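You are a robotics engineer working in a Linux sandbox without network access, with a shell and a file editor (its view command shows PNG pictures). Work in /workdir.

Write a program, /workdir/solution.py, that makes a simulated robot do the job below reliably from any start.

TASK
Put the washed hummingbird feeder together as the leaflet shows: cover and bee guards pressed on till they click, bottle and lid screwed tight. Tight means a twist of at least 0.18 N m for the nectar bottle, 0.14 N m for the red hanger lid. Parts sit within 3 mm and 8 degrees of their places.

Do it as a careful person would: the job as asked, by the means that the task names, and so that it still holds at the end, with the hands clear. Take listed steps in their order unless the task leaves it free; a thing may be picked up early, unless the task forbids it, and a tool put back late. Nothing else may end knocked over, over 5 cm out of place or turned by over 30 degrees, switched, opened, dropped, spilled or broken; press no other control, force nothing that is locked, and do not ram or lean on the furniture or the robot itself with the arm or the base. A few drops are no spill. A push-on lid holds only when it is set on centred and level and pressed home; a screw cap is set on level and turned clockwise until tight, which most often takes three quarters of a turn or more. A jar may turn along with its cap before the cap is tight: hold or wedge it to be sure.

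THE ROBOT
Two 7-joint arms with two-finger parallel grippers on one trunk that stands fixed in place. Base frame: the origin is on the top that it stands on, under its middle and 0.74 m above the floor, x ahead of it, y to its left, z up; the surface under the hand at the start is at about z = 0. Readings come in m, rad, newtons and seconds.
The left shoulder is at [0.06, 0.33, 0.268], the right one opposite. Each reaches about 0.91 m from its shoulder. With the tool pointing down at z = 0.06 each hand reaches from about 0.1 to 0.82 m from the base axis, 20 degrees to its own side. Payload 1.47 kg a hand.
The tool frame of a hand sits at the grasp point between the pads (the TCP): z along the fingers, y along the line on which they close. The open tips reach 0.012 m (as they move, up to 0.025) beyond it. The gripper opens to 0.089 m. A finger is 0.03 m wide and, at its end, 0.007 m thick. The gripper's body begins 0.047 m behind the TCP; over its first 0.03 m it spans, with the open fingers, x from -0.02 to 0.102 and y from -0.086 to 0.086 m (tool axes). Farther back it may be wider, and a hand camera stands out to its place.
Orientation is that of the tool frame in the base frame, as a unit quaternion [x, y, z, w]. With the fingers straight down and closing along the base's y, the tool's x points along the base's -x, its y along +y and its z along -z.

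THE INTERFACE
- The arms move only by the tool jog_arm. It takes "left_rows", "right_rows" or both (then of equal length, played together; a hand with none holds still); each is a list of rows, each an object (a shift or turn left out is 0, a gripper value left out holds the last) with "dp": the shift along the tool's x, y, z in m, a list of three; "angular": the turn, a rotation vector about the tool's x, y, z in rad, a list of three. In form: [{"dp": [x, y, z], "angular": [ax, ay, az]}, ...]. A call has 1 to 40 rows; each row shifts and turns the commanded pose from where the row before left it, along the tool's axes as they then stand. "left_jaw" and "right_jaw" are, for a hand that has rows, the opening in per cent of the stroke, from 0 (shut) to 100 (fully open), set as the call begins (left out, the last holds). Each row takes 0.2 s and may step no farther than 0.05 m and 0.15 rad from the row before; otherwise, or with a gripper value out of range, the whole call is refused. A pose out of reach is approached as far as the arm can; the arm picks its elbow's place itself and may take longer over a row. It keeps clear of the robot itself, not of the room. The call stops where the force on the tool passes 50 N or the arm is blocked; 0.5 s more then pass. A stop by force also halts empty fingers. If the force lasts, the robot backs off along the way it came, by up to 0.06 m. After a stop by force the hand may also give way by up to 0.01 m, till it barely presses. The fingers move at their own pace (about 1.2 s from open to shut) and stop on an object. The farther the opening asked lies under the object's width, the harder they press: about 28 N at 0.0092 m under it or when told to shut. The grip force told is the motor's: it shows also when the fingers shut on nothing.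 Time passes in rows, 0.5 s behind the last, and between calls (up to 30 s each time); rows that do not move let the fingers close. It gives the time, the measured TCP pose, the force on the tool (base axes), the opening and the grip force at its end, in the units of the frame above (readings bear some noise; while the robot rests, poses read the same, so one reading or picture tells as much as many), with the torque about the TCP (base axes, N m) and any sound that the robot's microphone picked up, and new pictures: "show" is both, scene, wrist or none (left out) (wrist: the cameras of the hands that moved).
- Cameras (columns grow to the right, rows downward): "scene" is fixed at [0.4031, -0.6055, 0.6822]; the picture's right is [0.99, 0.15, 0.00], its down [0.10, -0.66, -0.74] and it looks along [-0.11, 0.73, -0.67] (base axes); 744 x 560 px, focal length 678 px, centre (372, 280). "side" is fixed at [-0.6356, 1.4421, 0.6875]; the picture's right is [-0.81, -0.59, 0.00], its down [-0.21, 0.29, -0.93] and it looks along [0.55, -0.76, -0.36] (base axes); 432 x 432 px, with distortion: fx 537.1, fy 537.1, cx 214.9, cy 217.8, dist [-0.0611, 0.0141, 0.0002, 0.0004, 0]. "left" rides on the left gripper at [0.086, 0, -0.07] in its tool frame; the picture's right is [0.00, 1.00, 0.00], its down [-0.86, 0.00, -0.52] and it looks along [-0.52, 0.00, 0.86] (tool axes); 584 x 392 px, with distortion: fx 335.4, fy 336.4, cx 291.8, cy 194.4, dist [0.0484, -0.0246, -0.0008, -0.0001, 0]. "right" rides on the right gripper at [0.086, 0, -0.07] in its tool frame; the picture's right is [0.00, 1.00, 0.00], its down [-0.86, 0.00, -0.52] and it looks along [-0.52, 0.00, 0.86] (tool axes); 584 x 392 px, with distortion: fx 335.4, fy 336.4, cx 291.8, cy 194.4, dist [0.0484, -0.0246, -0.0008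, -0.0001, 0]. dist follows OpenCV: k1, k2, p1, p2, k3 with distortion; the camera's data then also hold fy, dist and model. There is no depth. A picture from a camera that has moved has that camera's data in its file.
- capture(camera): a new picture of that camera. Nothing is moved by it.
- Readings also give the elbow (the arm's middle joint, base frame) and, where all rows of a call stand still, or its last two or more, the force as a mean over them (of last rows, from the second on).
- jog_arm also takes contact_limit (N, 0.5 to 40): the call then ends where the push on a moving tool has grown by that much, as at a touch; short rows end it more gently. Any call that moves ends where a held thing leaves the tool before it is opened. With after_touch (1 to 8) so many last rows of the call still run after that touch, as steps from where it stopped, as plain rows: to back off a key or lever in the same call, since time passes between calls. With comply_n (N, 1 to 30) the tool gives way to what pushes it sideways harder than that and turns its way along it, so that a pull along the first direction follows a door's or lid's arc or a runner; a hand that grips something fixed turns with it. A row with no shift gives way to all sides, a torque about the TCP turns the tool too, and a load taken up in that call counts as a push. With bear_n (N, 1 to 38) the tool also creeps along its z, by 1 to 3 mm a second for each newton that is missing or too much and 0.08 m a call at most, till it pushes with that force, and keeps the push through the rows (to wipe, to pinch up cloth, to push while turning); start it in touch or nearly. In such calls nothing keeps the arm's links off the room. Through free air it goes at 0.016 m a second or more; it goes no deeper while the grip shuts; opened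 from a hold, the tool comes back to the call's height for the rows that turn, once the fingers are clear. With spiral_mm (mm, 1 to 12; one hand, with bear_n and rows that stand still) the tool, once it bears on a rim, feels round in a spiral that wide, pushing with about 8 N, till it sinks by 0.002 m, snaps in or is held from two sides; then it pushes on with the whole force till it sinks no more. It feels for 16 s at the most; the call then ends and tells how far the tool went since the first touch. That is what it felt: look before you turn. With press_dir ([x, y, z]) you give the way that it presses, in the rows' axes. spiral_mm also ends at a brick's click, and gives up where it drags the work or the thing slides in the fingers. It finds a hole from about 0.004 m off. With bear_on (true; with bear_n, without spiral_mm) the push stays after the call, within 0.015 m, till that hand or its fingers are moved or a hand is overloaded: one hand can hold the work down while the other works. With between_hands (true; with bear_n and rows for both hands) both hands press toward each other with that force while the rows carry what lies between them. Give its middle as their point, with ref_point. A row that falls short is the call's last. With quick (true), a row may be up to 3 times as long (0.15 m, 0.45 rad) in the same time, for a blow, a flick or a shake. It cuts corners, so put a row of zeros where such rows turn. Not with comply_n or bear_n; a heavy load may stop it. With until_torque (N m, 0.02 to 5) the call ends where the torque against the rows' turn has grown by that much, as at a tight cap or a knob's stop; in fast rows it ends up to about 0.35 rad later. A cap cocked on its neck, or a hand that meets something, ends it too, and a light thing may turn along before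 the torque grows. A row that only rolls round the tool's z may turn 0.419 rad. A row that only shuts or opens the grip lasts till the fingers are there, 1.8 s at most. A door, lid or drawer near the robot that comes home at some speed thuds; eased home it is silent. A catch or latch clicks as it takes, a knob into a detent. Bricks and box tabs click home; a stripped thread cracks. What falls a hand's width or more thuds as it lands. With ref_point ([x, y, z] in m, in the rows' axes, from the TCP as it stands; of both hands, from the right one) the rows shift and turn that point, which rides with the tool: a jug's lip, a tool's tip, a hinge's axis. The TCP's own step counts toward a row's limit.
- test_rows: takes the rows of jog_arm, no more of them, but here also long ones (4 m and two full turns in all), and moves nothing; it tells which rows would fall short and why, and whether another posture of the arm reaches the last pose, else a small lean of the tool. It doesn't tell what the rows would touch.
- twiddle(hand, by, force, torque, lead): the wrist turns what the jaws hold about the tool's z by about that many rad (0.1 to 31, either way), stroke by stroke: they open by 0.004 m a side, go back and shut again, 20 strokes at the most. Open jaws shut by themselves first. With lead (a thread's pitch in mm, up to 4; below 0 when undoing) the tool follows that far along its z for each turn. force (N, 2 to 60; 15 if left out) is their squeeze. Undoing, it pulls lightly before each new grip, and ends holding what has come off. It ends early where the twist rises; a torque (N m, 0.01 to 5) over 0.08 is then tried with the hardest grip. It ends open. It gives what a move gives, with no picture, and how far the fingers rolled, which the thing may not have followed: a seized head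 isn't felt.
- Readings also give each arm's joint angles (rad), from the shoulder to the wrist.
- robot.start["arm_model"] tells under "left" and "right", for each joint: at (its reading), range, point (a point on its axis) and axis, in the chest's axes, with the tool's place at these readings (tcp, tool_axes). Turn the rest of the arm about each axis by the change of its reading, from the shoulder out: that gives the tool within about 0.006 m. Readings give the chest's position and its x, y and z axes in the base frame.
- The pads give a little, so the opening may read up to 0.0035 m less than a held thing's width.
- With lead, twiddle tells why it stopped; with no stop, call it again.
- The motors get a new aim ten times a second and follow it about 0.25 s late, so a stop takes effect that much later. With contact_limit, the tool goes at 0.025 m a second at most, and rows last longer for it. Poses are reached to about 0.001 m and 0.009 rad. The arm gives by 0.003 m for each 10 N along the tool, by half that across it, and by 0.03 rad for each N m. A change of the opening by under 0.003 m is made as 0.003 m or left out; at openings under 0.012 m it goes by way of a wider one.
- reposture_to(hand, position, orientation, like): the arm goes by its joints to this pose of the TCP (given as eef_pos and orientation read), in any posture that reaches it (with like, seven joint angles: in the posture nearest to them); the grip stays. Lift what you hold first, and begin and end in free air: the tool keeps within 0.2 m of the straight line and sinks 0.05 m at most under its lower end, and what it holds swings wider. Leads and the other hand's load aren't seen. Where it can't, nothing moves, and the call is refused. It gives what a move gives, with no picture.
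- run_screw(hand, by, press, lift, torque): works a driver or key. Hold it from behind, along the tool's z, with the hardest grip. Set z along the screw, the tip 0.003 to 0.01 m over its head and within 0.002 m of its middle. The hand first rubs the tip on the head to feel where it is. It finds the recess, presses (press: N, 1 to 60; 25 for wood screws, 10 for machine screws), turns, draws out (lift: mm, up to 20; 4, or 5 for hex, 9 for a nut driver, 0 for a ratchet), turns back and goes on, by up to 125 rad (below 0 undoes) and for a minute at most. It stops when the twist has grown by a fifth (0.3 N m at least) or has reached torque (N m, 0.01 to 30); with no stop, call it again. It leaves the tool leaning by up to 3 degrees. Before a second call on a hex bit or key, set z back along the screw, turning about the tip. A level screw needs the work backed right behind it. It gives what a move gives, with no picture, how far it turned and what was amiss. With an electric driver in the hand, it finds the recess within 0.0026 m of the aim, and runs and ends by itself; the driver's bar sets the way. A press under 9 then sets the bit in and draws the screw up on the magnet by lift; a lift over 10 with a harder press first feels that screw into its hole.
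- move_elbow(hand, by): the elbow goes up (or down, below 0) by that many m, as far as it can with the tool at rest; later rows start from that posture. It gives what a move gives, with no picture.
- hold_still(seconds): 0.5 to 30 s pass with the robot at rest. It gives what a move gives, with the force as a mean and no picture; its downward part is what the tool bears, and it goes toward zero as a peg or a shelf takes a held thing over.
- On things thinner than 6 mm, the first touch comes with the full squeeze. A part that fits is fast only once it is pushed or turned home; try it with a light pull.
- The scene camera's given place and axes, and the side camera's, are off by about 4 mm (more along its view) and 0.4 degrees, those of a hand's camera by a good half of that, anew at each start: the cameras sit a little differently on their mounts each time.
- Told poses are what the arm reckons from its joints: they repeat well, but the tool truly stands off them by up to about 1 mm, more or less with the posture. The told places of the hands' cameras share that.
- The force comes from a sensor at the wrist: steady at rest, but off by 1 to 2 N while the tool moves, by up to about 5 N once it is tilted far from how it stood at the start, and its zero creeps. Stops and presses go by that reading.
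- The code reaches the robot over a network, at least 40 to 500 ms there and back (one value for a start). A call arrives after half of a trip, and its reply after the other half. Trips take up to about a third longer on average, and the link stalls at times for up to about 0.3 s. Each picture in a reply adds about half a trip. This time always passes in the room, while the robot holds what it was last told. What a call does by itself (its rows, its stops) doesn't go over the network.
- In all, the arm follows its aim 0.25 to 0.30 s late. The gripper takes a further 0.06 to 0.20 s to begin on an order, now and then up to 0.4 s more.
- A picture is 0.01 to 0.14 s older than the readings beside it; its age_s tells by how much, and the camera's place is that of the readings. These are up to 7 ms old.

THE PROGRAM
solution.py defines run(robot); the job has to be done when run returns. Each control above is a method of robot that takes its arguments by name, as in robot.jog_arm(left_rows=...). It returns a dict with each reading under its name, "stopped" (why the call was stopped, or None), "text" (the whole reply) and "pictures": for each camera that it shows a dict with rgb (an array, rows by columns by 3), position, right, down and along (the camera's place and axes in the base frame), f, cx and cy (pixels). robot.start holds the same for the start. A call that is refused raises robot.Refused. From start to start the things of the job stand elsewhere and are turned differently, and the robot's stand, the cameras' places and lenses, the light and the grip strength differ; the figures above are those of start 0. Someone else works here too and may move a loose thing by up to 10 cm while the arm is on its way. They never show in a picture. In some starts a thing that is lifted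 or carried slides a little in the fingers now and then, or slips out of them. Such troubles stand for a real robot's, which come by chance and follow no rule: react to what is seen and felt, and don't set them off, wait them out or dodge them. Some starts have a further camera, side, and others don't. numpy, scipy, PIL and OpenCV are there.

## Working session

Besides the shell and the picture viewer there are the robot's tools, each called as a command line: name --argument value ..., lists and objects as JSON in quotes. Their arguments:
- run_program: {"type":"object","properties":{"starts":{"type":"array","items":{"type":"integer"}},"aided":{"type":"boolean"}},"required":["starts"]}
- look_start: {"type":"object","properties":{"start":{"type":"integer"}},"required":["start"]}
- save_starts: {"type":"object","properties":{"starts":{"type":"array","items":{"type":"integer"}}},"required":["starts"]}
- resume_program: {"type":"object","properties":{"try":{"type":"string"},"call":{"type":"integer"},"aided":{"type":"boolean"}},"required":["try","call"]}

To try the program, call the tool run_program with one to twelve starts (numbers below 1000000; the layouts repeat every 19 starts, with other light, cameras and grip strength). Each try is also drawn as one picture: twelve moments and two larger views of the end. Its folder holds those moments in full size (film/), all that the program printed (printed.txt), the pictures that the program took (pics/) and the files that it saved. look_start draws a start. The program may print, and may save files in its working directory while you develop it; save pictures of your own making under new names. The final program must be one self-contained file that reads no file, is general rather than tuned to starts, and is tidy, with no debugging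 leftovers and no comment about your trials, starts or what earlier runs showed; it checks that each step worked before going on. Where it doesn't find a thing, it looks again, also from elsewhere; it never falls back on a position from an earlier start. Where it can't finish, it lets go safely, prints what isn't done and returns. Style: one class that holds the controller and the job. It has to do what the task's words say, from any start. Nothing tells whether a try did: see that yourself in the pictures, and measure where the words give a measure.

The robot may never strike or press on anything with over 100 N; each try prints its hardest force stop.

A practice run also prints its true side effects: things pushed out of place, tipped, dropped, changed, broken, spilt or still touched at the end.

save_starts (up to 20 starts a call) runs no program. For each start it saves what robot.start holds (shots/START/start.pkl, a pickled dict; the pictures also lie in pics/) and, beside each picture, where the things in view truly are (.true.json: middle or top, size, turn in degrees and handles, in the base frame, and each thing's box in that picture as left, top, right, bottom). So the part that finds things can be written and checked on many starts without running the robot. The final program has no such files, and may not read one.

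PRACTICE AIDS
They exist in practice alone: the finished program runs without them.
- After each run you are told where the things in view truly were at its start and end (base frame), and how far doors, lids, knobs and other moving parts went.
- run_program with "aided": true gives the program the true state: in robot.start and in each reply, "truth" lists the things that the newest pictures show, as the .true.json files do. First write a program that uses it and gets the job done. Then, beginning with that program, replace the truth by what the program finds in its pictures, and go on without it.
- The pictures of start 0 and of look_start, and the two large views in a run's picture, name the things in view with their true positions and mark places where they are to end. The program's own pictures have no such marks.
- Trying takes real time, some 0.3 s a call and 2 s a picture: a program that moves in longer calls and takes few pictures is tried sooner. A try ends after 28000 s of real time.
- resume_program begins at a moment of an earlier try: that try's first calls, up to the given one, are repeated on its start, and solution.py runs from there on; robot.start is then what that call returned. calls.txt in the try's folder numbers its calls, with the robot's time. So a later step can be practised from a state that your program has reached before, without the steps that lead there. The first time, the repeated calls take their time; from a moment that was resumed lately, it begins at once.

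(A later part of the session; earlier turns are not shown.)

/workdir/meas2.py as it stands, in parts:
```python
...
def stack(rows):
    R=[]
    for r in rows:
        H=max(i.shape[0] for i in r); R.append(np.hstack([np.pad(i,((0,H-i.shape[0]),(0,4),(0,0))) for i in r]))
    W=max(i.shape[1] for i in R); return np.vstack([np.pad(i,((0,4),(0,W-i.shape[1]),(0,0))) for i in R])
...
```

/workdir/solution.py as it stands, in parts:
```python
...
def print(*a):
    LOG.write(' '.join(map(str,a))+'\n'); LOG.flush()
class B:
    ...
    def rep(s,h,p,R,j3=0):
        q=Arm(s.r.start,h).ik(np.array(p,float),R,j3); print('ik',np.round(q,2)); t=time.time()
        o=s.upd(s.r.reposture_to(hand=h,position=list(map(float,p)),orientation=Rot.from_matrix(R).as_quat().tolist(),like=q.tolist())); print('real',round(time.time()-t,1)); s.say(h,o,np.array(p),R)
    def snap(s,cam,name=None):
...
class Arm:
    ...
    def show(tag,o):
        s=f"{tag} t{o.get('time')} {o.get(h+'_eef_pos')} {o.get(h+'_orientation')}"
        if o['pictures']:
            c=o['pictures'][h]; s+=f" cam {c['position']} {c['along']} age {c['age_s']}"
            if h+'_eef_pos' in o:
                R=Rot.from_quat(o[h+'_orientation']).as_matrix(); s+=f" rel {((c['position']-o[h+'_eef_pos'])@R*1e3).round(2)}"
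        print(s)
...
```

View /workdir/pics/a.png

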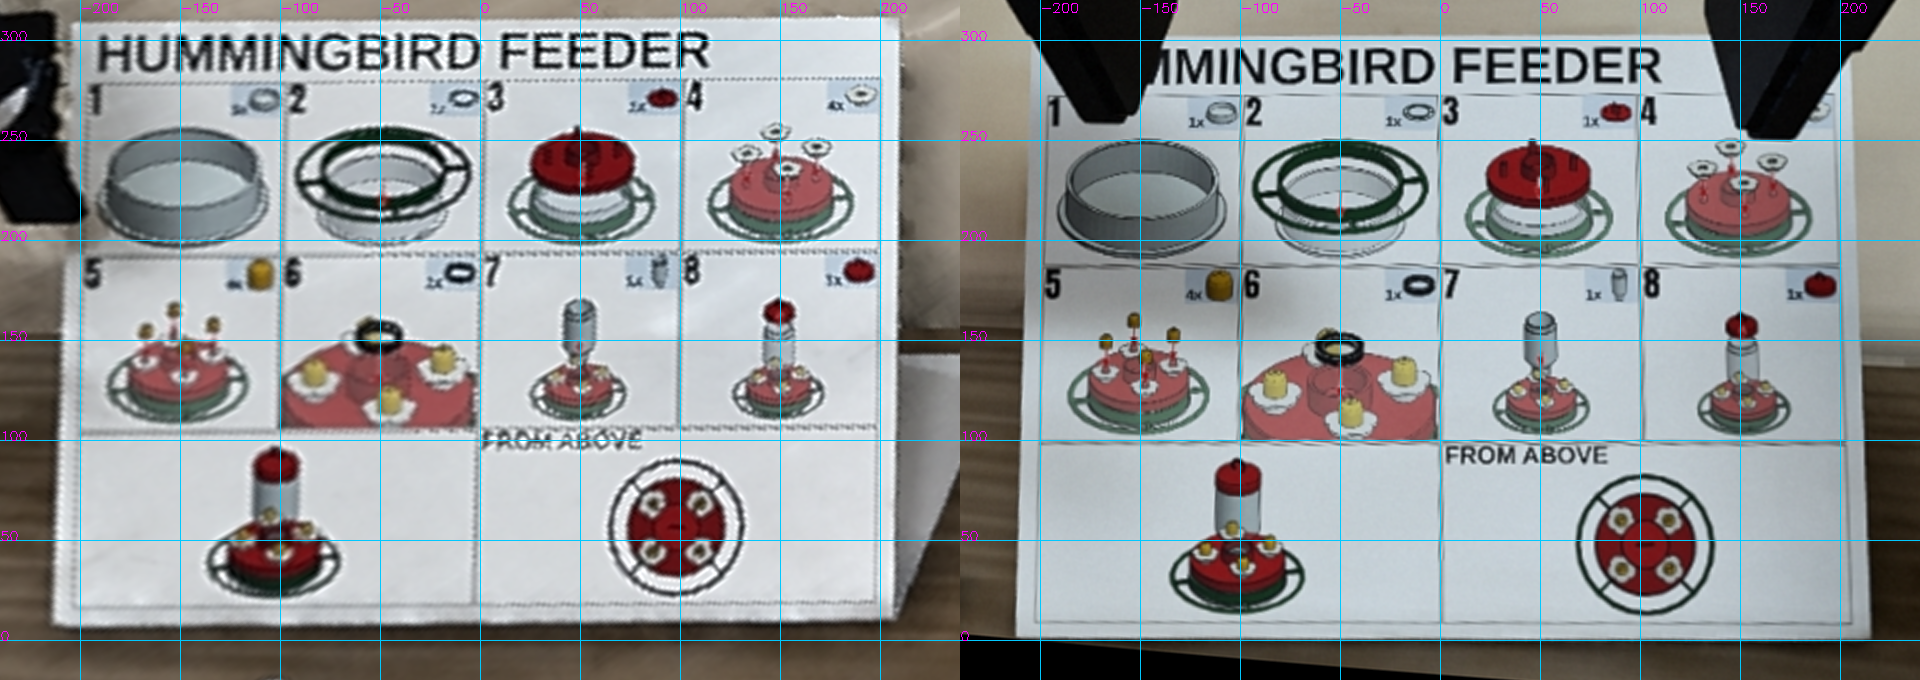

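```bash
cd /workdir; mkdir -p src
cat > src/00_head.py <<'E'
"""Puts the hummingbird feeder together as its leaflet shows.

Lengths are in metres, angles in radians. A pose is a pair (position, rotation
matrix). The origin of a part is the middle of its underside; that of the
bottle is the middle of its neck's mouth, with z along its axis.
"""
from itertools import product
from types import SimpleNamespace

import cv2
import numpy as np
from scipy.ndimage import map_coordinates
from scipy.spatial.transform import Rotation

HANDS = ("left", "right")
UP = np.array([0.0, 0.0, 1.0])
STROKE = 0.0889
DEGREE = np.pi / 180


def turn(vector):
    """The rotation matrix of a rotation vector."""
    return Rotation.from_rotvec(np.array(vector, float)).as_matrix()


def turn_between(first, second):
    """The rotation vector, in base axes, that takes one rotation to another."""
    return Rotation.from_matrix(second @ first.T).as_rotvec()


def heading(yaw, tilt=0.0):
    """A tool with its camera toward yaw, pointing down or tilted toward yaw."""
    return turn(yaw * UP) @ np.diag([1.0, -1.0, -1.0]) @ turn([0, tilt, 0])


def level(angle):
    """The level unit vector at this azimuth."""
    return np.array([np.cos(angle), np.sin(angle), 0.0])


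def azimuth(vector):
    return np.arctan2(vector[1], vector[0])


def wrapped(angle, period=2 * np.pi):
    return (angle + period / 2) % period - period / 2


def apart(first, second):
    """The distance of two points as seen from above."""
    return float(np.hypot(first[0] - second[0], first[1] - second[1]))


def placed(pose, points):
    return np.asarray(points) @ pose[1].T + pose[0]


def chained(first, second):
    return placed(first, second[0]), first[1] @ second[1]


def inverse(pose):
    return -pose[1].T @ pose[0], pose[1].T


def raised(pose, by):
    return pose[0] + by * UP, pose[1]


def rings(*profile, about=(0, 0), count=48):
    """Points on level circles, each given as (radius, height) in millimetres."""
    angles = np.linspace(0, 2 * np.pi, count, endpoint=False)
    return 1e-3 * np.vstack([
        np.c_[about[0] + radius * np.cos(angles), about[1] + radius * np.sin(angles),
              np.full(count, height)]
        for radius, height in profile])


def grid(xs, ys, zs):
    return np.array(list(product(xs, ys, zs)), float)


def tip_depth(gap):
    """How far the finger tips reach beyond the TCP; the fingers swing on links."""
    return np.sqrt(0.055 ** 2 - (gap / 2 - 0.009) ** 2) - 0.0297


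# The hand camera's nominal place in the tool frame.
MOUNT = (np.array([0.086, 0.0, -0.0704]), turn([0, -0.5434, 0]) @ turn(np.pi / 2 * UP))

# The edges of an open finger as its camera sees them, from the middle of the
# pad's lower edge: first end, second end, number of samples.
FINGER_EDGES = (
    ((0.015, 0.0025, -0.00115), (0.015, 0.0065, -0.00115), 6),
    ((0.015, 0.00797, -0.002), (0.015, 0.00797, -0.015), 10),
    ((0.012, 0.00095, 0.0), (-0.009, 0.00095, 0.0), 12),
    ((-0.015, 0.0006, -0.006), (-0.015, 0.0006, -0.028), 10))

# What each kind of part looks like: convex solids and openings that make up its
# outline, and the mix of red, green and blue in which it outshines its ground.
RED, GREEN, YELLOW = (1, -1, 0), (-1, 1, 0), (0.3, 0.7, -1)
WHITE, BLACK, CLEAR = (0, 0.3, 0.7), (-1, 0, 0), (-0.7, 0, 1.1)
LOOKS = {
    "basin": dict(colour=CLEAR, solids=[rings((62, 0), (62, 3.5)), rings((56, 3.5), (56, 30))],
                  rims=[(rings((56, 30)), 1), (rings((53, 30)), -1)]),
    "rim": dict(colour=CLEAR, rims=[(rings((56, 30)), 1), (rings((53, 30)), -1)]),
    "perch": dict(colour=GREEN, solids=[rings((60.5, 0), (60.5, 13.7))],
                  holes=[rings((57, 0)), rings((57, 13.7))],
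                  rims=[(rings((85.2, 2.5)), 1), (rings((79.6, 2.5)), -1)]),
    "cover": dict(colour=RED, solids=[rings((60.3, 0), (60.3, 11.7), (59, 13))]),
    "flower": dict(colour=WHITE, solids=[
        rings((9.3, 8.7), (9.3, 11), about=7.9 * level(k * 72 * DEGREE), count=24) for k in range(5)]),
    "guard": dict(colour=YELLOW, solids=[rings((7.6, 0), (7.5, 9.5), (6.6, 11.5), (4, 14.3), count=24)]),
    "seal": dict(colour=BLACK, solids=[rings((15.5, 0), (15.5, 6))],
                 holes=[rings((10, 0)), rings((10, 6))]),
    "bottle": dict(colour=CLEAR, solids=[
        rings((15.5, 0), (15.5, 19)), rings((15.5, 19), (28, 35), (28, 102)), rings((25, 102), (25, 112))]),
    "lid": dict(colour=RED, solids=[rings((29.1, 0), (29.1, 12), (28, 15), (8, 20))]),
}

# How many there are of each kind, and the radius and height of one.
COUNT = dict(basin=1, perch=1, cover=1, flower=4, guard=4, seal=1, bottle=1, lid=1)
BULK = dict(basin=(0.062, 0.030), perch=(0.086, 0.014), cover=(0.0605, 0.031), flower=(0.017, 0.011),
            guard=(0.0076, 0.0145), seal=(0.0155, 0.006), bottle=(0.028, 0.112), lid=(0.0295, 0.037))

# The middles of the tops of the cover's four ports.
PORTS = rings((41, 31), count=4)

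# The leaflet: half its width and depth, the length and slope of its sheet.
LEAFLET_WIDTH, LEAFLET_DEPTH, SHEET_LENGTH, SHEET_SLOPE = 0.21, 0.098, 0.3, 62 * DEGREE


class Setback(Exception):
    """A step did not work; it may be tried again."""


E
cat > src/10_arm.py <<'E'
class FeederJob:
    """The controller of both arms and the assembly that they do."""

    def __init__(self, robot):
        self.robot = robot
        self.readings = dict(robot.start)
        self.chains = {hand: self.read_chain(hand) for hand in HANDS}
        self.mounts = {hand: MOUNT for hand in HANDS}
        self.held = {hand: None for hand in HANDS}
        self.parts = []
        self.leaflet = None
        self.sounds = ""

    # ---------------------------------------------------------------- readings

    def call(self, control, **arguments):
        """Run one control of the robot, and keep what it reads and hears."""
        reply = getattr(self.robot, control)(**arguments)
        self.readings.update(reply)
        self.sounds += " ".join(line for line in reply["text"].lower().splitlines()
                                if line.startswith(("sound", "heard")))
        return reply

    def tool(self, hand):
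        return (np.array(self.readings[hand + "_eef_pos"], float),
                Rotation.from_quat(self.readings[hand + "_orientation"]).as_matrix())

    def joints(self, hand):
        return np.array(self.readings[hand + "_joint angles"], float)

    def gap(self, hand):
        return float(np.clip(self.readings[hand + "_finger_gap"], 0, STROKE))

    def force(self, hand):
        return np.array(self.readings[hand + "_contact_force"], float)

    # -------------------------------------------------------------- kinematics

    def read_chain(self, hand):
        model = self.readings["arm_model"][hand]
        chest = np.array(self.readings["chest position"]), np.array(self.readings["chest axes"]).T
        axes = np.array(model["axis"]) @ chest[1].T
        axes /= np.linalg.norm(axes, axis=1, keepdims=True)
        rotation = Rotation.from_matrix(chest[1] @ np.array(model["tool_axes"]).T).as_matrix()
        return SimpleNamespace(
            angles=np.array(model["at"]), limits=np.array(model["range"]), axes=axes,
            points=placed(chest, model["point"]), crosses=[np.cross(np.eye(3), axis) for axis in axes],
            tool=(placed(chest, model["tcp"]), rotation))

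    def shoulder(self, hand):
        return self.chains[hand].points[0]

    def forward(self, hand, joints):
        """The tool's pose, and a point and the axis of each joint, at these angles."""
        chain = self.chains[hand]
        shift, rotation, points, axes = np.zeros(3), np.eye(3), [], []
        for point, axis, cross, angle in zip(chain.points, chain.axes, chain.crosses, joints - chain.angles):
            points.append(rotation @ point + shift)
            axes.append(rotation @ axis)
            rotation = rotation @ (np.eye(3) + np.sin(angle) * cross + (1 - np.cos(angle)) * cross @ cross)
            shift = points[-1] - rotation @ point
        return chained((shift, rotation), chain.tool), np.array(points), np.array(axes)

    def solve(self, hand, pose, swivel=0.0, near=None):
        """Joint angles for a pose, elbow up and well inside their ranges, or None."""
        chain = self.chains[hand]
        if near is None:
            out = azimuth(pose[0] - 0.2 * pose[1][:, 2] - self.shoulder(hand))
            joints = np.array([out * np.sign(chain.axes[0, 2]) - 0.8 * swivel, 0, swivel, 1.8, 0, 1.2, 0])
            (_, rotation), _, axes = self.forward(hand, joints)
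            joints[6] = azimuth(rotation.T @ pose[1][:, 0]) * np.sign(axes[6] @ rotation[:, 2])
        else:
            joints = np.array(near)
        free = [0, 1, 3, 4, 5, 6]
        for _ in range(40):
            (position, rotation), points, axes = self.forward(hand, joints)
            error = np.r_[pose[0] - position, 0.3 * turn_between(rotation, pose[1])]
            if np.linalg.norm(error) < 3e-4:
                joints[6] = wrapped(joints[6])
                room = np.minimum(joints - chain.limits[:, 0], chain.limits[:, 1] - joints)
                return joints if room.min() > 0.12 and joints[3] > 0.5 else None
            slopes = np.r_[np.cross(axes, position - points).T, 0.3 * axes.T][:, free]
            step = np.linalg.solve(slopes.T @ slopes + 1e-4 * np.eye(6), slopes.T @ error)
            joints[free] += step / max(1, np.abs(step).max() / 0.4)
        return None

E
cat > src/30_see.py <<'E'
    # ----------------------------------------------------------------- cameras

    def view(self, picture, hand=None):
        """A picture with its camera's pose, and a mask of what the own fingers hide."""
        axes = np.array([picture["right"], picture["down"], picture["along"]], float).T
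        view = SimpleNamespace(
            rgb=np.asarray(picture["rgb"], np.float32), hand=hand,
            camera=(np.array(picture["position"], float), Rotation.from_matrix(axes).as_matrix()),
            focal=np.array([picture["f"], picture.get("fy", picture["f"])]),
            centre=np.array([picture["cx"], picture["cy"]]),
            lens=np.array(picture.get("dist", np.zeros(5)), float))
        view.hidden = np.zeros(view.rgb.shape[:2], np.uint8)
        if hand:
            view.tool = self.tool(hand)[0], view.camera[1] @ MOUNT[1].T
            view.gap = self.gap(hand)
            view.camera = chained(view.tool, self.mounts[hand])
            for side in (1, -1):
                pad = np.array([0, view.gap / 2, tip_depth(view.gap)])
                for box in (grid((-0.016, 0.016), (0, 0.009), (0, -0.06)),
                            grid((-0.016, 0.016), (0, 0.016), (-0.015, -0.06)),
                            np.r_[grid((-0.02, 0.02), (0, 0.02), (-0.03,)), grid((-0.02, 0.02), (0, 0.05), (-0.06,))]):
                    self.hide(view, placed(view.tool, (box + pad) * [1, side, 1]))
        return view

    def hide(self, view, points):
        """Mask the part of a picture that a convex solid covers."""
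        pixels = self.project(view, points)
        pixels = pixels[np.isfinite(pixels).all(axis=1)]
        if len(pixels) > 2:
            corners = cv2.convexHull(np.round(pixels).astype(np.int32))
            cv2.fillConvexPoly(view.hidden, corners, 1)
            cv2.polylines(view.hidden, [corners], True, 1, 5)

    @staticmethod
    def project(view, points):
        """The pixels of points; not a number for points behind the camera."""
        x, y, z = np.moveaxis((np.asarray(points) - view.camera[0]) @ view.camera[1], -1, 0)
        z = np.where(z > 0.01, z, np.nan)
        x, y = x / z, y / z
        square = np.minimum(x * x + y * y, 1.5)
        k1, k2, p1, p2, k3 = view.lens
        stretch = 1 + square * (k1 + square * (k2 + square * k3))
        return view.centre + view.focal * np.stack([
            x * stretch + 2 * p1 * x * y + p2 * (square + 2 * x * x),
            y * stretch + 2 * p2 * x * y + p1 * (square + 2 * y * y)], axis=-1)

    @staticmethod
    def unproject(view, pixels, height):
        """Where the rays through pixels meet the level plane at this height."""
        matrix = np.r_[np.c_[np.diag(view.focal), view.centre], [UP]]
        flat = cv2.undistortPoints(np.array(pixels, float).reshape(-1, 1, 2), matrix, view.lens)[:, 0]
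        rays = np.c_[flat, np.ones(len(flat))] @ view.camera[1].T
        return view.camera[0] + rays * ((height - view.camera[0][2]) / rays[:, 2])[:, None]

    @staticmethod
    def sample(image, pixels):
        pixels = np.nan_to_num(pixels, nan=-9.0)
        return map_coordinates(image, [pixels[..., 1], pixels[..., 0]], order=1, mode="nearest")

    def shows(self, view, pixels):
        """Which pixels lie in the picture and are not masked."""
        pixels = np.nan_to_num(pixels, nan=-9.0)
        inside = ((pixels > 3) & (pixels < np.array(view.hidden.shape[::-1]) - 4)).all(axis=-1)
        return inside & (self.sample(view.hidden, pixels) == 0)

    # ---------------------------------------------------------------- outlines

    def contour(self, view, points):
        """Points along the outline of a convex solid, their outward normals in the
        picture, and a function that tells how far outside it any pixels lie."""
        pixels = self.project(view, points)
        if not np.isfinite(pixels).all():
            return np.zeros((0, 3)), np.zeros((0, 2)), lambda others: np.full(len(others), np.inf)
        first = cv2.convexHull(pixels.astype(np.float32), returnPoints=False)[:, 0]
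        second = np.roll(first, -1)
        sides = pixels[second] - pixels[first]
        lengths = np.linalg.norm(sides, axis=1) + 1e-9
        normals = sides[:, ::-1] * [1, -1] / lengths[:, None]
        normals *= np.sign(np.sum(normals * (pixels[first] - pixels.mean(axis=0)), axis=1))[:, None]
        ends = np.cumsum(lengths)
        along = np.linspace(0, ends[-1], int(np.clip(ends[-1] / 3, 20, 160)), endpoint=False)
        side = np.searchsorted(ends, along)
        share = ((ends[side] - along) / lengths[side])[:, None]
        offsets = np.sum(normals * pixels[first], axis=1)
        return (points[first[side]] * share + points[second[side]] * (1 - share), normals[side],
                lambda others: (others @ normals.T - offsets).max(axis=1))

    def outline(self, view, kind, pose):
        """The points where a part borders on its ground, and normals that leave the part."""
        looks, found = LOOKS[kind], []
        for name, sign in (("solids", 1), ("holes", -1)):
            contours = [self.contour(view, placed(pose, points)) for points in looks.get(name, ())]
            for own in contours:
                pixels = self.project(view, own[0])
                bare = np.ones(len(pixels), bool)
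                for other in contours:
                    if other is not own:
                        bare &= sign * other[2](pixels) > -0.1
                found.append((own[0][bare], sign * own[1][bare]))
        for points, sign in looks.get("rims", ()):
            own = self.contour(view, placed(pose, points))
            found.append((own[0], sign * own[1]))
        points, normals = (np.vstack(column) for column in zip(*found))
        return points, normals

    def edges(self, image, pixels, normals, reach):
        """How far along each normal the image falls most steeply, and how steeply."""
        steps = np.arange(-reach - 1.5, reach + 1.6, 0.5)
        line = pixels[:, None] + steps[:, None] * normals[:, None]
        across = normals[:, None, ::-1] * [0.8, -0.8]
        profile = sum(self.sample(image, line + k * across) for k in (-1, 0, 1)) / 3
        fall = np.maximum(profile[:, :-3] + profile[:, 1:-2] - profile[:, 2:-1] - profile[:, 3:], 0) / 2
        steps = steps[1:-2] + 0.25
        best = np.argmax((fall * np.exp(-0.5 * (steps / reach) ** 2))[:, 1:-1], axis=1) + 1
        before, peak, after = (fall[np.arange(len(pixels)), best + k] for k in (-1, 0, 1))
        between = np.clip(0.5 * (before - after) / np.minimum(before - 2 * peak + after, -1e-6), -1, 1)
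        return steps[best] + 0.5 * between, peak

    def match(self, view, image, outline, pose, spread, reach, contrast=6.0):
        """Shift and turn a pose till its outline lies on the edges of the image.

        spread tells how far it may be off along and about the base axes. The
        result holds the pose, the share of the outline that is in sight and the
        share of that which lies on an edge.
        """
        spread, moved = np.array(spread, float), np.zeros(6)
        result = SimpleNamespace(pose=pose, seen=0.0, quality=0.0, contrast=0.0)
        for radius in (reach, max(reach * 0.6, 2), max(reach * 0.3, 2), 2, 1.5):
            points, normals = outline(pose)
            pixels = self.project(view, points)
            shown = self.shows(view, pixels)
            if shown.sum() < 8:
                return result
            points, normals, pixels = points[shown], normals[shown], pixels[shown]
            offsets, strength = self.edges(image, pixels, normals, radius)
            motions = [*np.eye(3), *(np.cross(axis, points - pose[0]) for axis in np.eye(3))]
            slopes = np.array([np.sum((self.project(view, points + 1e-4 * motion) - pixels) * normals, axis=1)
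                               for motion in motions]).T * 1e4 * spread
            step = np.zeros(6)
            for width in np.geomspace(radius, max(0.4, radius / 5), 6):
                weights = np.clip(strength / (2 * contrast), 0, 1) ** 2 / (1 + ((offsets - slopes @ step) / width) ** 2)
                weighted = slopes.T * weights
                step = np.linalg.solve(weighted @ slopes + 2 * np.eye(6), weighted @ offsets - 2 * moved)
            moved += step
            pose = pose[0] + (step * spread)[:3], turn((step * spread)[3:]) @ pose[1]
        good = (np.abs(offsets - slopes @ step) < 1.0) & (strength > contrast)
        return SimpleNamespace(pose=pose, seen=shown.mean(), quality=good.mean(), contrast=np.median(strength))

    def fit(self, view, kind, pose, within=0.004, spread=None):
        """Match a part of this kind that lies within some distance of a pose."""
        if spread is None:
            spread = [0.02, 0.02, 0, 0, 0, 0.5 if kind in ("flower", "bottle") else 0]
        reach = max(2.5, within * view.focal[0] / np.linalg.norm(pose[0] - view.camera[0]))
        return self.match(view, view.rgb @ np.float32(LOOKS[kind]["colour"]),
                          lambda at: self.outline(view, kind, at), pose, spread, reach)

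    def calibrate(self, view):
        """The camera's true place on its hand as the open fingers show it, and the match's quality."""
        bare = SimpleNamespace(**{**vars(view), "hidden": 0 * view.hidden, "camera": MOUNT})
        pad = np.array([0, view.gap / 2, tip_depth(view.gap)])
        sides = [(side, (np.linspace(*edge) + pad) * [1, side, 1]) for side in (1, -1) for edge in FINGER_EDGES]

        def outline(pose):
            normals = []
            for side, points in sides:
                pixels = self.project(bare, placed(pose, np.r_[points, [(pad + [0, 0.004, -0.01]) * [1, side, 1]]]))
                normal = (pixels[-2] - pixels[0])[::-1] * [1, -1]
                normal *= np.sign(normal @ (pixels[0] - pixels[-1])) / np.linalg.norm(normal)
                normals += [normal] * len(points)
            return placed(pose, np.vstack([points for _, points in sides])), np.array(normals)

        darkness = -16 * np.sqrt(view.rgb.mean(axis=2))
        found = max((self.match(bare, darkness, outline, (shift, np.eye(3)), [0.01] * 3 + [0.008] * 3, 14)
                     for shift in grid((-0.003, 0.003), (-0.003, 0.003), (0,))), key=lambda match: match.quality)
        return chained(inverse(found.pose), MOUNT), found.quality

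    def port_marks(self, view, pose, tops=PORTS):
        """Correct the cover's pose by the dark holes in its ports; None if too few show."""
        scale = view.focal[0] / np.linalg.norm(placed(pose, tops).mean(axis=0) - view.camera[0])
        red = view.rgb[..., 0]
        disc = cv2.getStructuringElement(cv2.MORPH_ELLIPSE, (int(0.004 * scale) | 1,) * 2)
        pits = cv2.morphologyEx(red, cv2.MORPH_BLACKHAT, disc)
        smooth = cv2.GaussianBlur(pits, (0, 0), 0.0007 * scale) * (1 - view.hidden)
        trials = [(pose[0] + shift, pose[1] @ turn(angle * UP))
                  for angle in np.arange(-45, 45, 1.0) * DEGREE
                  for shift in grid((-0.001, 0, 0.001), (-0.001, 0, 0.001), (0,))]
        pixels = self.project(view, np.array([placed(trial, tops) for trial in trials]))
        pose = trials[int(np.argmax((np.sqrt(self.sample(smooth, pixels)) * self.shows(view, pixels)).sum(axis=1)))]
        size = int(0.0022 * scale) + 1
        window = np.stack(np.meshgrid(*[np.arange(-size, size + 0.1, 0.5)] * 2), axis=-1).reshape(-1, 2)
        marks = {}
        for index, top in enumerate(placed(pose, tops)):
            pixel = self.project(view, top)
            if not self.shows(view, pixel + window).all():
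                continue
            depths = self.sample(smooth, pixel + window)
            if depths.max() > 18:
                pixels = pixel + window[np.argmax(depths)] + window
                weights = np.maximum(self.sample(pits, pixels) - 0.5 * depths.max(), 0) + 1e-9
                mark = self.unproject(view, weights @ pixels / weights.sum(), top[2])[0]
                if apart(mark, top) < 0.0015:
                    marks[index] = mark
        if len(marks) < 2:
            return None
        seen, model = np.array(list(marks.values())), placed(pose, tops[list(marks)])
        arms, targets = model - model.mean(axis=0), seen - seen.mean(axis=0)
        twist = turn(np.arctan2(np.cross(arms, targets)[:, 2].sum(), np.sum(arms * targets)) * UP)
        pose = seen.mean(axis=0) + twist @ (pose[0] - model.mean(axis=0)), twist @ pose[1]
        return SimpleNamespace(pose=pose, marks=marks,
                               error=np.abs(placed(pose, tops[list(marks)]) - seen).max())

E
cat > dev.py <<'E'


# ===================================================================== DEV ONLY
import os, pickle, time, sys, traceback
np.set_printoptions(suppress=True, precision=4, linewidth=200)
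_LOG = open('log.txt', 'w') if os.path.basename(os.getcwd()) != 'workdir' and os.path.exists('.link') else sys.stdout
def log(*a):
    _LOG.write(' '.join(map(str, a)) + '\n'); _LOG.flush()
NAMES = dict(basin='nectar basin', perch='green perch ring', cover='red basin cover', flower='white feeder flower', guard='yellow bee guard', seal='black seal ring', bottle='nectar bottle', lid='red hanger lid')
def mm(v): return np.round(np.asarray(v) * 1e3, 1)
def dg(v): return np.round(np.degrees(v), 1)
def pp(pose): return f"{mm(pose[0])} r{dg(Rotation.from_matrix(pose[1]).as_rotvec())}"
class Dev(FeederJob):
    n = 0; nv = 0; truth = None
    def call(self, control, **a):
        try:
            r = super().call(control, **a)
        except self.robot.Refused as e:
            log('REFUSED', control, str(e)[:300]); raise
        if control != 'test_rows': self.n += 1
        if r.get('truth'): self.truth = r['truth']
        hs = [a['hand']] if 'hand' in a else [h for h in HANDS if h + '_rows' in a]
        extra = [l[:260] for l in r['text'].split('\n') if not l.startswith(('left_', 'right_', 'chest', 'time:')) and 'joints allow' not in l]
        opt = {k: (round(v, 2) if isinstance(v, float) else v) for k, v in a.items() if k not in ('hand', 'left_rows', 'right_rows', 'position', 'orientation', 'like', 'show')}
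        s = f"{self.n} t{self.readings['time']:.0f} {control[:4]} {opt or ''}"
        for h in hs if 'time' in r else []:
            p, R = self.tool(h)
            s += f" {h[0]} {mm(p)} yaw{dg(azimuth(-R[:,1])-np.pi/2):.0f} z{dg(R[:2,2])} F{r[h+'_contact_force']} T{r[h+'_wrist_torque']} gap{r[h+'_finger_gap']*1e3:.1f}/{r[h+'_grip_force']}"
            if control == 'reposture_to': s += f" q{np.round(self.joints(h),2)}"
        log(s, extra or '')
        return r
    def view(self, picture, hand=None):
        v = super().view(picture, hand); self.nv += 1; v.name = f'v{self.nv:03d}'
        if _LOG is not sys.stdout:
            d = dict(vars(v)); d['rgb'] = None; d['truth'] = self.truth; d['call'] = self.n
            pickle.dump(d, open(v.name + '.pkl', 'wb')); cv2.imwrite(v.name + '.png', np.asarray(picture['rgb'])[..., ::-1])
            log('   view', v.name)
        return v
    def true(self, kind, near=None):
        T = [t for t in self.truth if t['name'] == NAMES[kind]]
        if near is not None: T.sort(key=lambda t: apart(t['centre'], near))
        return T
    def true_pose(self, t):
        c = np.array(t['centre'], float)
        if 'bottle' in t['name'] and t['tilt'] > 45:
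            ax = -level(t['yaw'] * DEGREE); return c - .056 * ax, turn(np.cross(UP, ax) * np.pi / 2)
        return np.array([c[0], c[1], max(0, t['foot_top_z'][0])]), turn(t['yaw'] * DEGREE * UP)
    def tell(self, *kinds):
        self.call('capture', camera='scene')
        for k in kinds:
            for t in self.true(k): log('   TRUE', k, mm(t['centre']), 'yaw', t['yaw'], 'tilt', t['tilt'], mm(t['foot_top_z']), {a: b for a, b in t.items() if a not in ('name', 'centre', 'yaw', 'tilt', 'foot_top_z', 'size', 'box')} or '')
def load_view(path):
    d = pickle.load(open(path + '.pkl', 'rb')); d['rgb'] = cv2.imread(path + '.png')[..., ::-1].astype(np.float32)
    return SimpleNamespace(**d)
E
cat > src/20_move.py <<'E'
    # ------------------------------------------------------------------ motion

    def jog(self, hand, pose=None, gap=None, step=0.03, swing=0.12, still=0, **options):
        """Move a tool straight to a pose, step by step; tell why it stopped, or None."""
        position, rotation = self.tool(hand)
        rows = []
        if pose is not None:
            shift, twist = pose[0] - position, rotation.T @ turn_between(rotation, pose[1])
            count = int(max(np.linalg.norm(shift) / step, np.linalg.norm(twist) / swing)) + 1
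            rows = [dict(dp=((rotation @ turn(twist * k / count)).T @ shift / count).tolist(),
                         angular=(twist / count).tolist()) for k in range(count)]
        rows += [dict(dp=[0, 0, 0])] * max(still, not rows)
        if gap is not None:
            options[hand + "_jaw"] = float(np.clip(100 * gap / STROKE, 0, 100))
        for first in range(0, len(rows), 40):
            reply = self.call("jog_arm", **{hand + "_rows": rows[first:first + 40]}, **options)
            if reply["stopped"]:
                return reply["stopped"]
        return None

    def look(self, hand, pose=None, **options):
        """Move to a pose, if one is given, come to rest and take a picture."""
        self.jog(hand, pose, still=3, show="wrist", **options)
        return self.view(self.readings["pictures"][hand], hand)

    def swing(self, hand, joints):
        """Go by the joints to these angles."""
        position, rotation = self.forward(hand, joints)[0]
        return self.call("reposture_to", hand=hand, position=position.tolist(), like=joints.tolist(),
                         orientation=Rotation.from_matrix(rotation).as_quat().tolist())["stopped"]

E
cat > build.sh <<'E'
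#!/bin/sh
# build.sh            -> final solution.py ; build.sh tail.py -> dev version
cd /workdir; cat src/[0-8]*.py > feeder.py; cat feeder.py dev.py > devlib.py
if [ -n "$1" ]; then cat devlib.py "$@" > solution.py; else cat feeder.py src/9*.py > solution.py; fi
python3 -c "import ast;ast.parse(open('/workdir/solution.py').read())"
E
chmod +x build.sh
cat > x1.py <<'E'
class X(Dev):
    def go(self,h,pose,z=.13):
        p,R=self.tool(h)
        if p[2]<z-.005: self.jog(h,(np.r_[p[:2],z],R))
        q=self.solve(h,(np.r_[pose[0][:2],max(z,pose[0][2])],pose[1])); self.swing(h,q)
    def out(self,h,p): return azimuth(p-self.shoulder(h))
    def cal(self):
        for h in HANDS:
            self.mounts[h],q=self.calibrate(self.look(h,gap=STROKE)); log('cal',h,q,mm(self.mounts[h][0]-MOUNT[0]),dg(turn_between(MOUNT[1],self.mounts[h][1])))
    def see(self,h,kind,pose,R,within=.004,dist=.085,off=0):
        tgt=(pose[0]+dist*UP-off*R[:,0],R); self.go(h,tgt); v=self.look(h,tgt); return self.f(v,kind,pose,within),v
    def f(self,v,kind,pose,within=.004,spread=None):
        c=[self.fit(v,kind,(pose[0],pose[1]@turn(a*DEGREE*UP)),within,spread) for a in((0,24,48) if kind=='flower' and spread is None else(0,))]
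        m=max(c,key=lambda m:m.quality); log('   fit',kind,pp(m.pose),'moved',mm(m.pose[0]-pose[0]),f'seen {m.seen:.2f} q {m.quality:.2f} c {m.contrast:.0f}'); return m.pose
    def fine(self,h,pose,above=.006):
        for k in range(4):
            self.jog(h,raised(pose,above*(1-k/5)),still=2,step=.015); e=self.tool(h)[0]-pose[0]; log('   fine',mm(e))
            if np.hypot(*e[:2])<.00035: break
    def down(self,h,dz,**o):
        p,R=self.tool(h); return self.jog(h,(p-dz*UP,R),**o)
def run(robot):
    j=X(robot); j.truth=robot.start['truth']; h='left'
    j.go('right',(np.array([.25,-.45,.35]),heading(-.5))); j.go('left',(np.array([.3,.35,.3]),heading(0))); j.cal()
    # perch
    basin=j.true_pose(j.true('basin')[0]); basin,v=j.see(h,'basin',basin,heading(j.out(h,basin[0])),dist=.12)
    perch=j.true_pose(j.true('perch')[0]); yaw=0; R=heading(yaw); perch,v=j.see(h,'perch',perch,R,dist=.16)
    g=(perch[0]+.0587*R[:,1]+(.008+tip_depth(.003))*UP,R)
    v=j.look(h,raised(g,.04),gap=.02); perch=j.f(v,'perch',perch); g=(perch[0]+.0587*R[:,1]+(.008+tip_depth(.003))*UP,R)
    j.jog(h,g,step=.01,still=2); v=j.look(h,gap=0); v=j.look(h); perch=j.f(v,'perch',perch); rel=chained(inverse(v.tool),perch)
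    v=j.look(h,raised(g,.06),step=.01); j.f(v,'perch',chained(v.tool,rel),spread=[.005]*3+[.1,.1,0]); j.tell('perch')
    R=heading(.3); tgt=(basin[0]+.03*UP-R@rel[0],R); j.go(h,tgt); v=j.look(h,raised(tgt,.02))
    pe=j.f(v,'perch',chained(v.tool,rel),spread=[.005]*3+[.1,.1,0]); basin=j.f(v,'basin',basin); j.f(v,'rim',basin); rel=chained(inverse(v.tool),pe)
    R=turn(np.cross(pe[1][:,2],UP))@v.tool[1]; tgt=(basin[0]+.03*UP-R@rel[0],R); j.fine(h,tgt); j.look(h)
    j.down(h,.012,step=.002,contact_limit=3); j.look(h); j.tell('perch','basin')
    j.look(h,gap=.012); j.look(h,raised(j.tool(h),.08)); j.tell('perch','basin')
    # cover
    cover=j.true_pose(j.true('cover')[0]); cover,v=j.see(h,'cover',cover,heading(j.out(h,cover[0])),dist=.11)
    m=j.port_marks(v,cover); log('   ports',pp(m.pose),len(m.marks),mm(m.error)); cover=m.pose
    yaw=j.out(h,cover[0]); yaw+=wrapped(azimuth(cover[1][:,0])+np.pi/4-yaw,np.pi/2); R=heading(yaw)
    g=(cover[0]+(.015+tip_depth(.04))*UP,R); v=j.look(h,raised(g,.05),gap=.052); j.f(v,'cover',cover); m=j.port_marks(v,cover); log('   ports',pp(m.pose),len(m.marks),mm(m.error)); cover=m.pose
    g=(cover[0]+(.015+tip_depth(.04))*UP,R); j.jog(h,g,step=.01,still=2); j.jog(h,gap=0); v=j.look(h); cover=j.f(v,'cover',cover); rel=chained(inverse(v.tool),cover)
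    v=j.look(h,raised(g,.06),step=.01); j.f(v,'cover',chained(v.tool,rel),spread=[.005]*3+[.1,.1,0]); j.tell('cover')
    tgt=(basin[0]+.03*UP-R@rel[0],R); j.go(h,tgt,.16); v=j.look(h,raised(tgt,.06)); j.f(v,'rim',basin); v=j.look(h,raised(tgt,.03)); j.f(v,'rim',basin)
    j.fine(h,tgt); j.down(h,.02,step=.002,contact_limit=4); j.tell('cover','basin')
    for n in(8,15,22,30,38):
        j.jog(h,still=8,bear_n=n); j.tell('cover')
        if 'click' in j.sounds: break
    j.look(h,gap=.052); j.look(h,raised(j.tool(h),.08)); j.tell('cover','basin','perch')
E
./build.sh x1.py; python3 - <<'E'
from devlib import *
for s in range(19):
    d=pickle.load(open(f'shots/{s}/start.pkl','rb')); j=Dev(SimpleNamespace(start=d))
    print(s,end=' ')
    for h in HANDS:
        m,q=j.calibrate(j.view(d['pictures'][h],h)); print(round(q,2),mm(MOUNT[1].T@(m[0]-MOUNT[0])),dg(MOUNT[1].T@turn_between(MOUNT[1],m[1])),end=' | ')
    print()
E
```

```text
0 0.97 [-2.8  0.8  3.9] [-0.   0.1  0.1] | 1.0 [ 0.1 -1.7  0.6] [ 0.1 -0.1 -0. ] | 
1 0.99 [ 0.7  2.1 -2. ] [0.1 0.  0.1] | 1.0 [-1.8 -0.8 -1.6] [ 0.1 -0.  -0. ] | 
2 1.0 [ 0.8 -0.8 -5.3] [-0.1  0.1 -0.1] | 1.0 [-1.1 -0.7 -1.1] [ 0.  -0.1 -0. ] | 
3 1.0 [-0.6  2.8  4.6] [0.  0.1 0.2] | 0.97 [ 2.1 -0.8 -0.3] [-0.  -0.1 -0. ] | 
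4 1.0 [-0.5  0.  -4.6] [ 0.1  0.  -0. ] | 0.99 [ 0.8 -2.2  2.7] [-0.   0.1  0.1] | 
5 0.99 [ 1.   0.3 -1.1] [ 0.1  0.  -0. ] | 1.0 [-1.2 -0.4  1.9] [-0.   0.1  0. ] | 
6 1.0 [ 1.5 -1.7 -4. ] [0.1 0.  0.1] | 1.0 [0.6 2.4 6.6] [0.  0.1 0.1] | 
7 0.99 [-2.   1.3 -2.4] [0.  0.1 0. ] | 0.99 [ 0.1 -1.5 -1.7] [-0.  -0.1 -0.2] | 
8 1.0 [-0.1  3.2 -6.5] [0.  0.2 0.2] | 1.0 [ 1.4 -2.3  2.8] [ 0.  -0.  -0.1] | 
9 0.99 [-3.3 -0.2  1.2] [0.1 0.1 0.1] | 1.0 [ 0.8  1.  -2.4] [-0.   0.   0.1] | 
10 1.0 [-2.7 -0.1 -1.7] [0.1 0.1 0.1] | 1.0 [ 1.2 -0.   1.4] [-0.  -0.1  0. ] | 
11 0.99 [-0.3 -1.1 -2.5] [-0.   0.  -0.1] | 0.97 [-0.9  0.5  1.2] [ 0.1 -0.2 -0. ] | 
12 0.99 [-2.3 -0.4 -1.8] [-0.   0.1  0. ] | 1.0 [-0.5 -0.1 -1.1] [ 0.1 -0.1  0. ] | 
13 1.0 [-1.   1.7 -2.2] [-0.1  0.   0. ] | 0.94 [ 0.  -0.8  1. ] [-0.   0.1 -0.1] | 
14 0.93 [-1.4 -1.6 -4.7] [ 0.  0. -0.] | 1.0 [-0.3  0.8 -1.8] [ 0.   0.1 -0. ] | 
15 1.0 [ 0.5 -1.6  0.9] [-0.   0.1  0.1] | 0.97 [1.7 1.1 2.5] [ 0.1 -0.  -0.1] | 
16 0.99 [ 0.3  2.6 -0.1] [-0.   0.1  0. ] | 1.0 [ 1.1 -1.   4.4] [ 0.  -0.1  0.1] | 
17 0.92 [ 0.4 -1.6 -0.2] [-0.  -0.1 -0.1] | 0.99 [-1.1 -1.   0.2] [ 0.  -0.1 -0.2] | 
18 0.99 [-0.9 -0.4  1. ] [0.  0.2 0.1] | 1.0 [-0.   1.4 -2.8] [-0.  -0.1  0. ] | 
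```

```bash
cd /workdir && ls && cat build.sh
```

```text
base.py
build.sh
cal3.pkl
cal8.pkl
calib1.py
cam.py
dev.py
devlib.py
e1.py
e2.py
e3.py
e4.py
feeder.py
fing.py
geo.py
kin.py
lay.py
meas.py
meas2.py
mont.py
pics
runs
shots
solution.py
src
start0
truth.py
x1.py
#!/bin/sh
# build.sh            -> final solution.py ; build.sh tail.py -> dev version
cd /workdir; cat src/[0-8]*.py > feeder.py; cat feeder.py dev.py > devlib.py
if [ -n "$1" ]; then cat devlib.py "$@" > solution.py; else cat feeder.py src/9*.py > solution.py; fi
python3 -c "import ast;ast.parse(open('/workdir/solution.py').read())"
```

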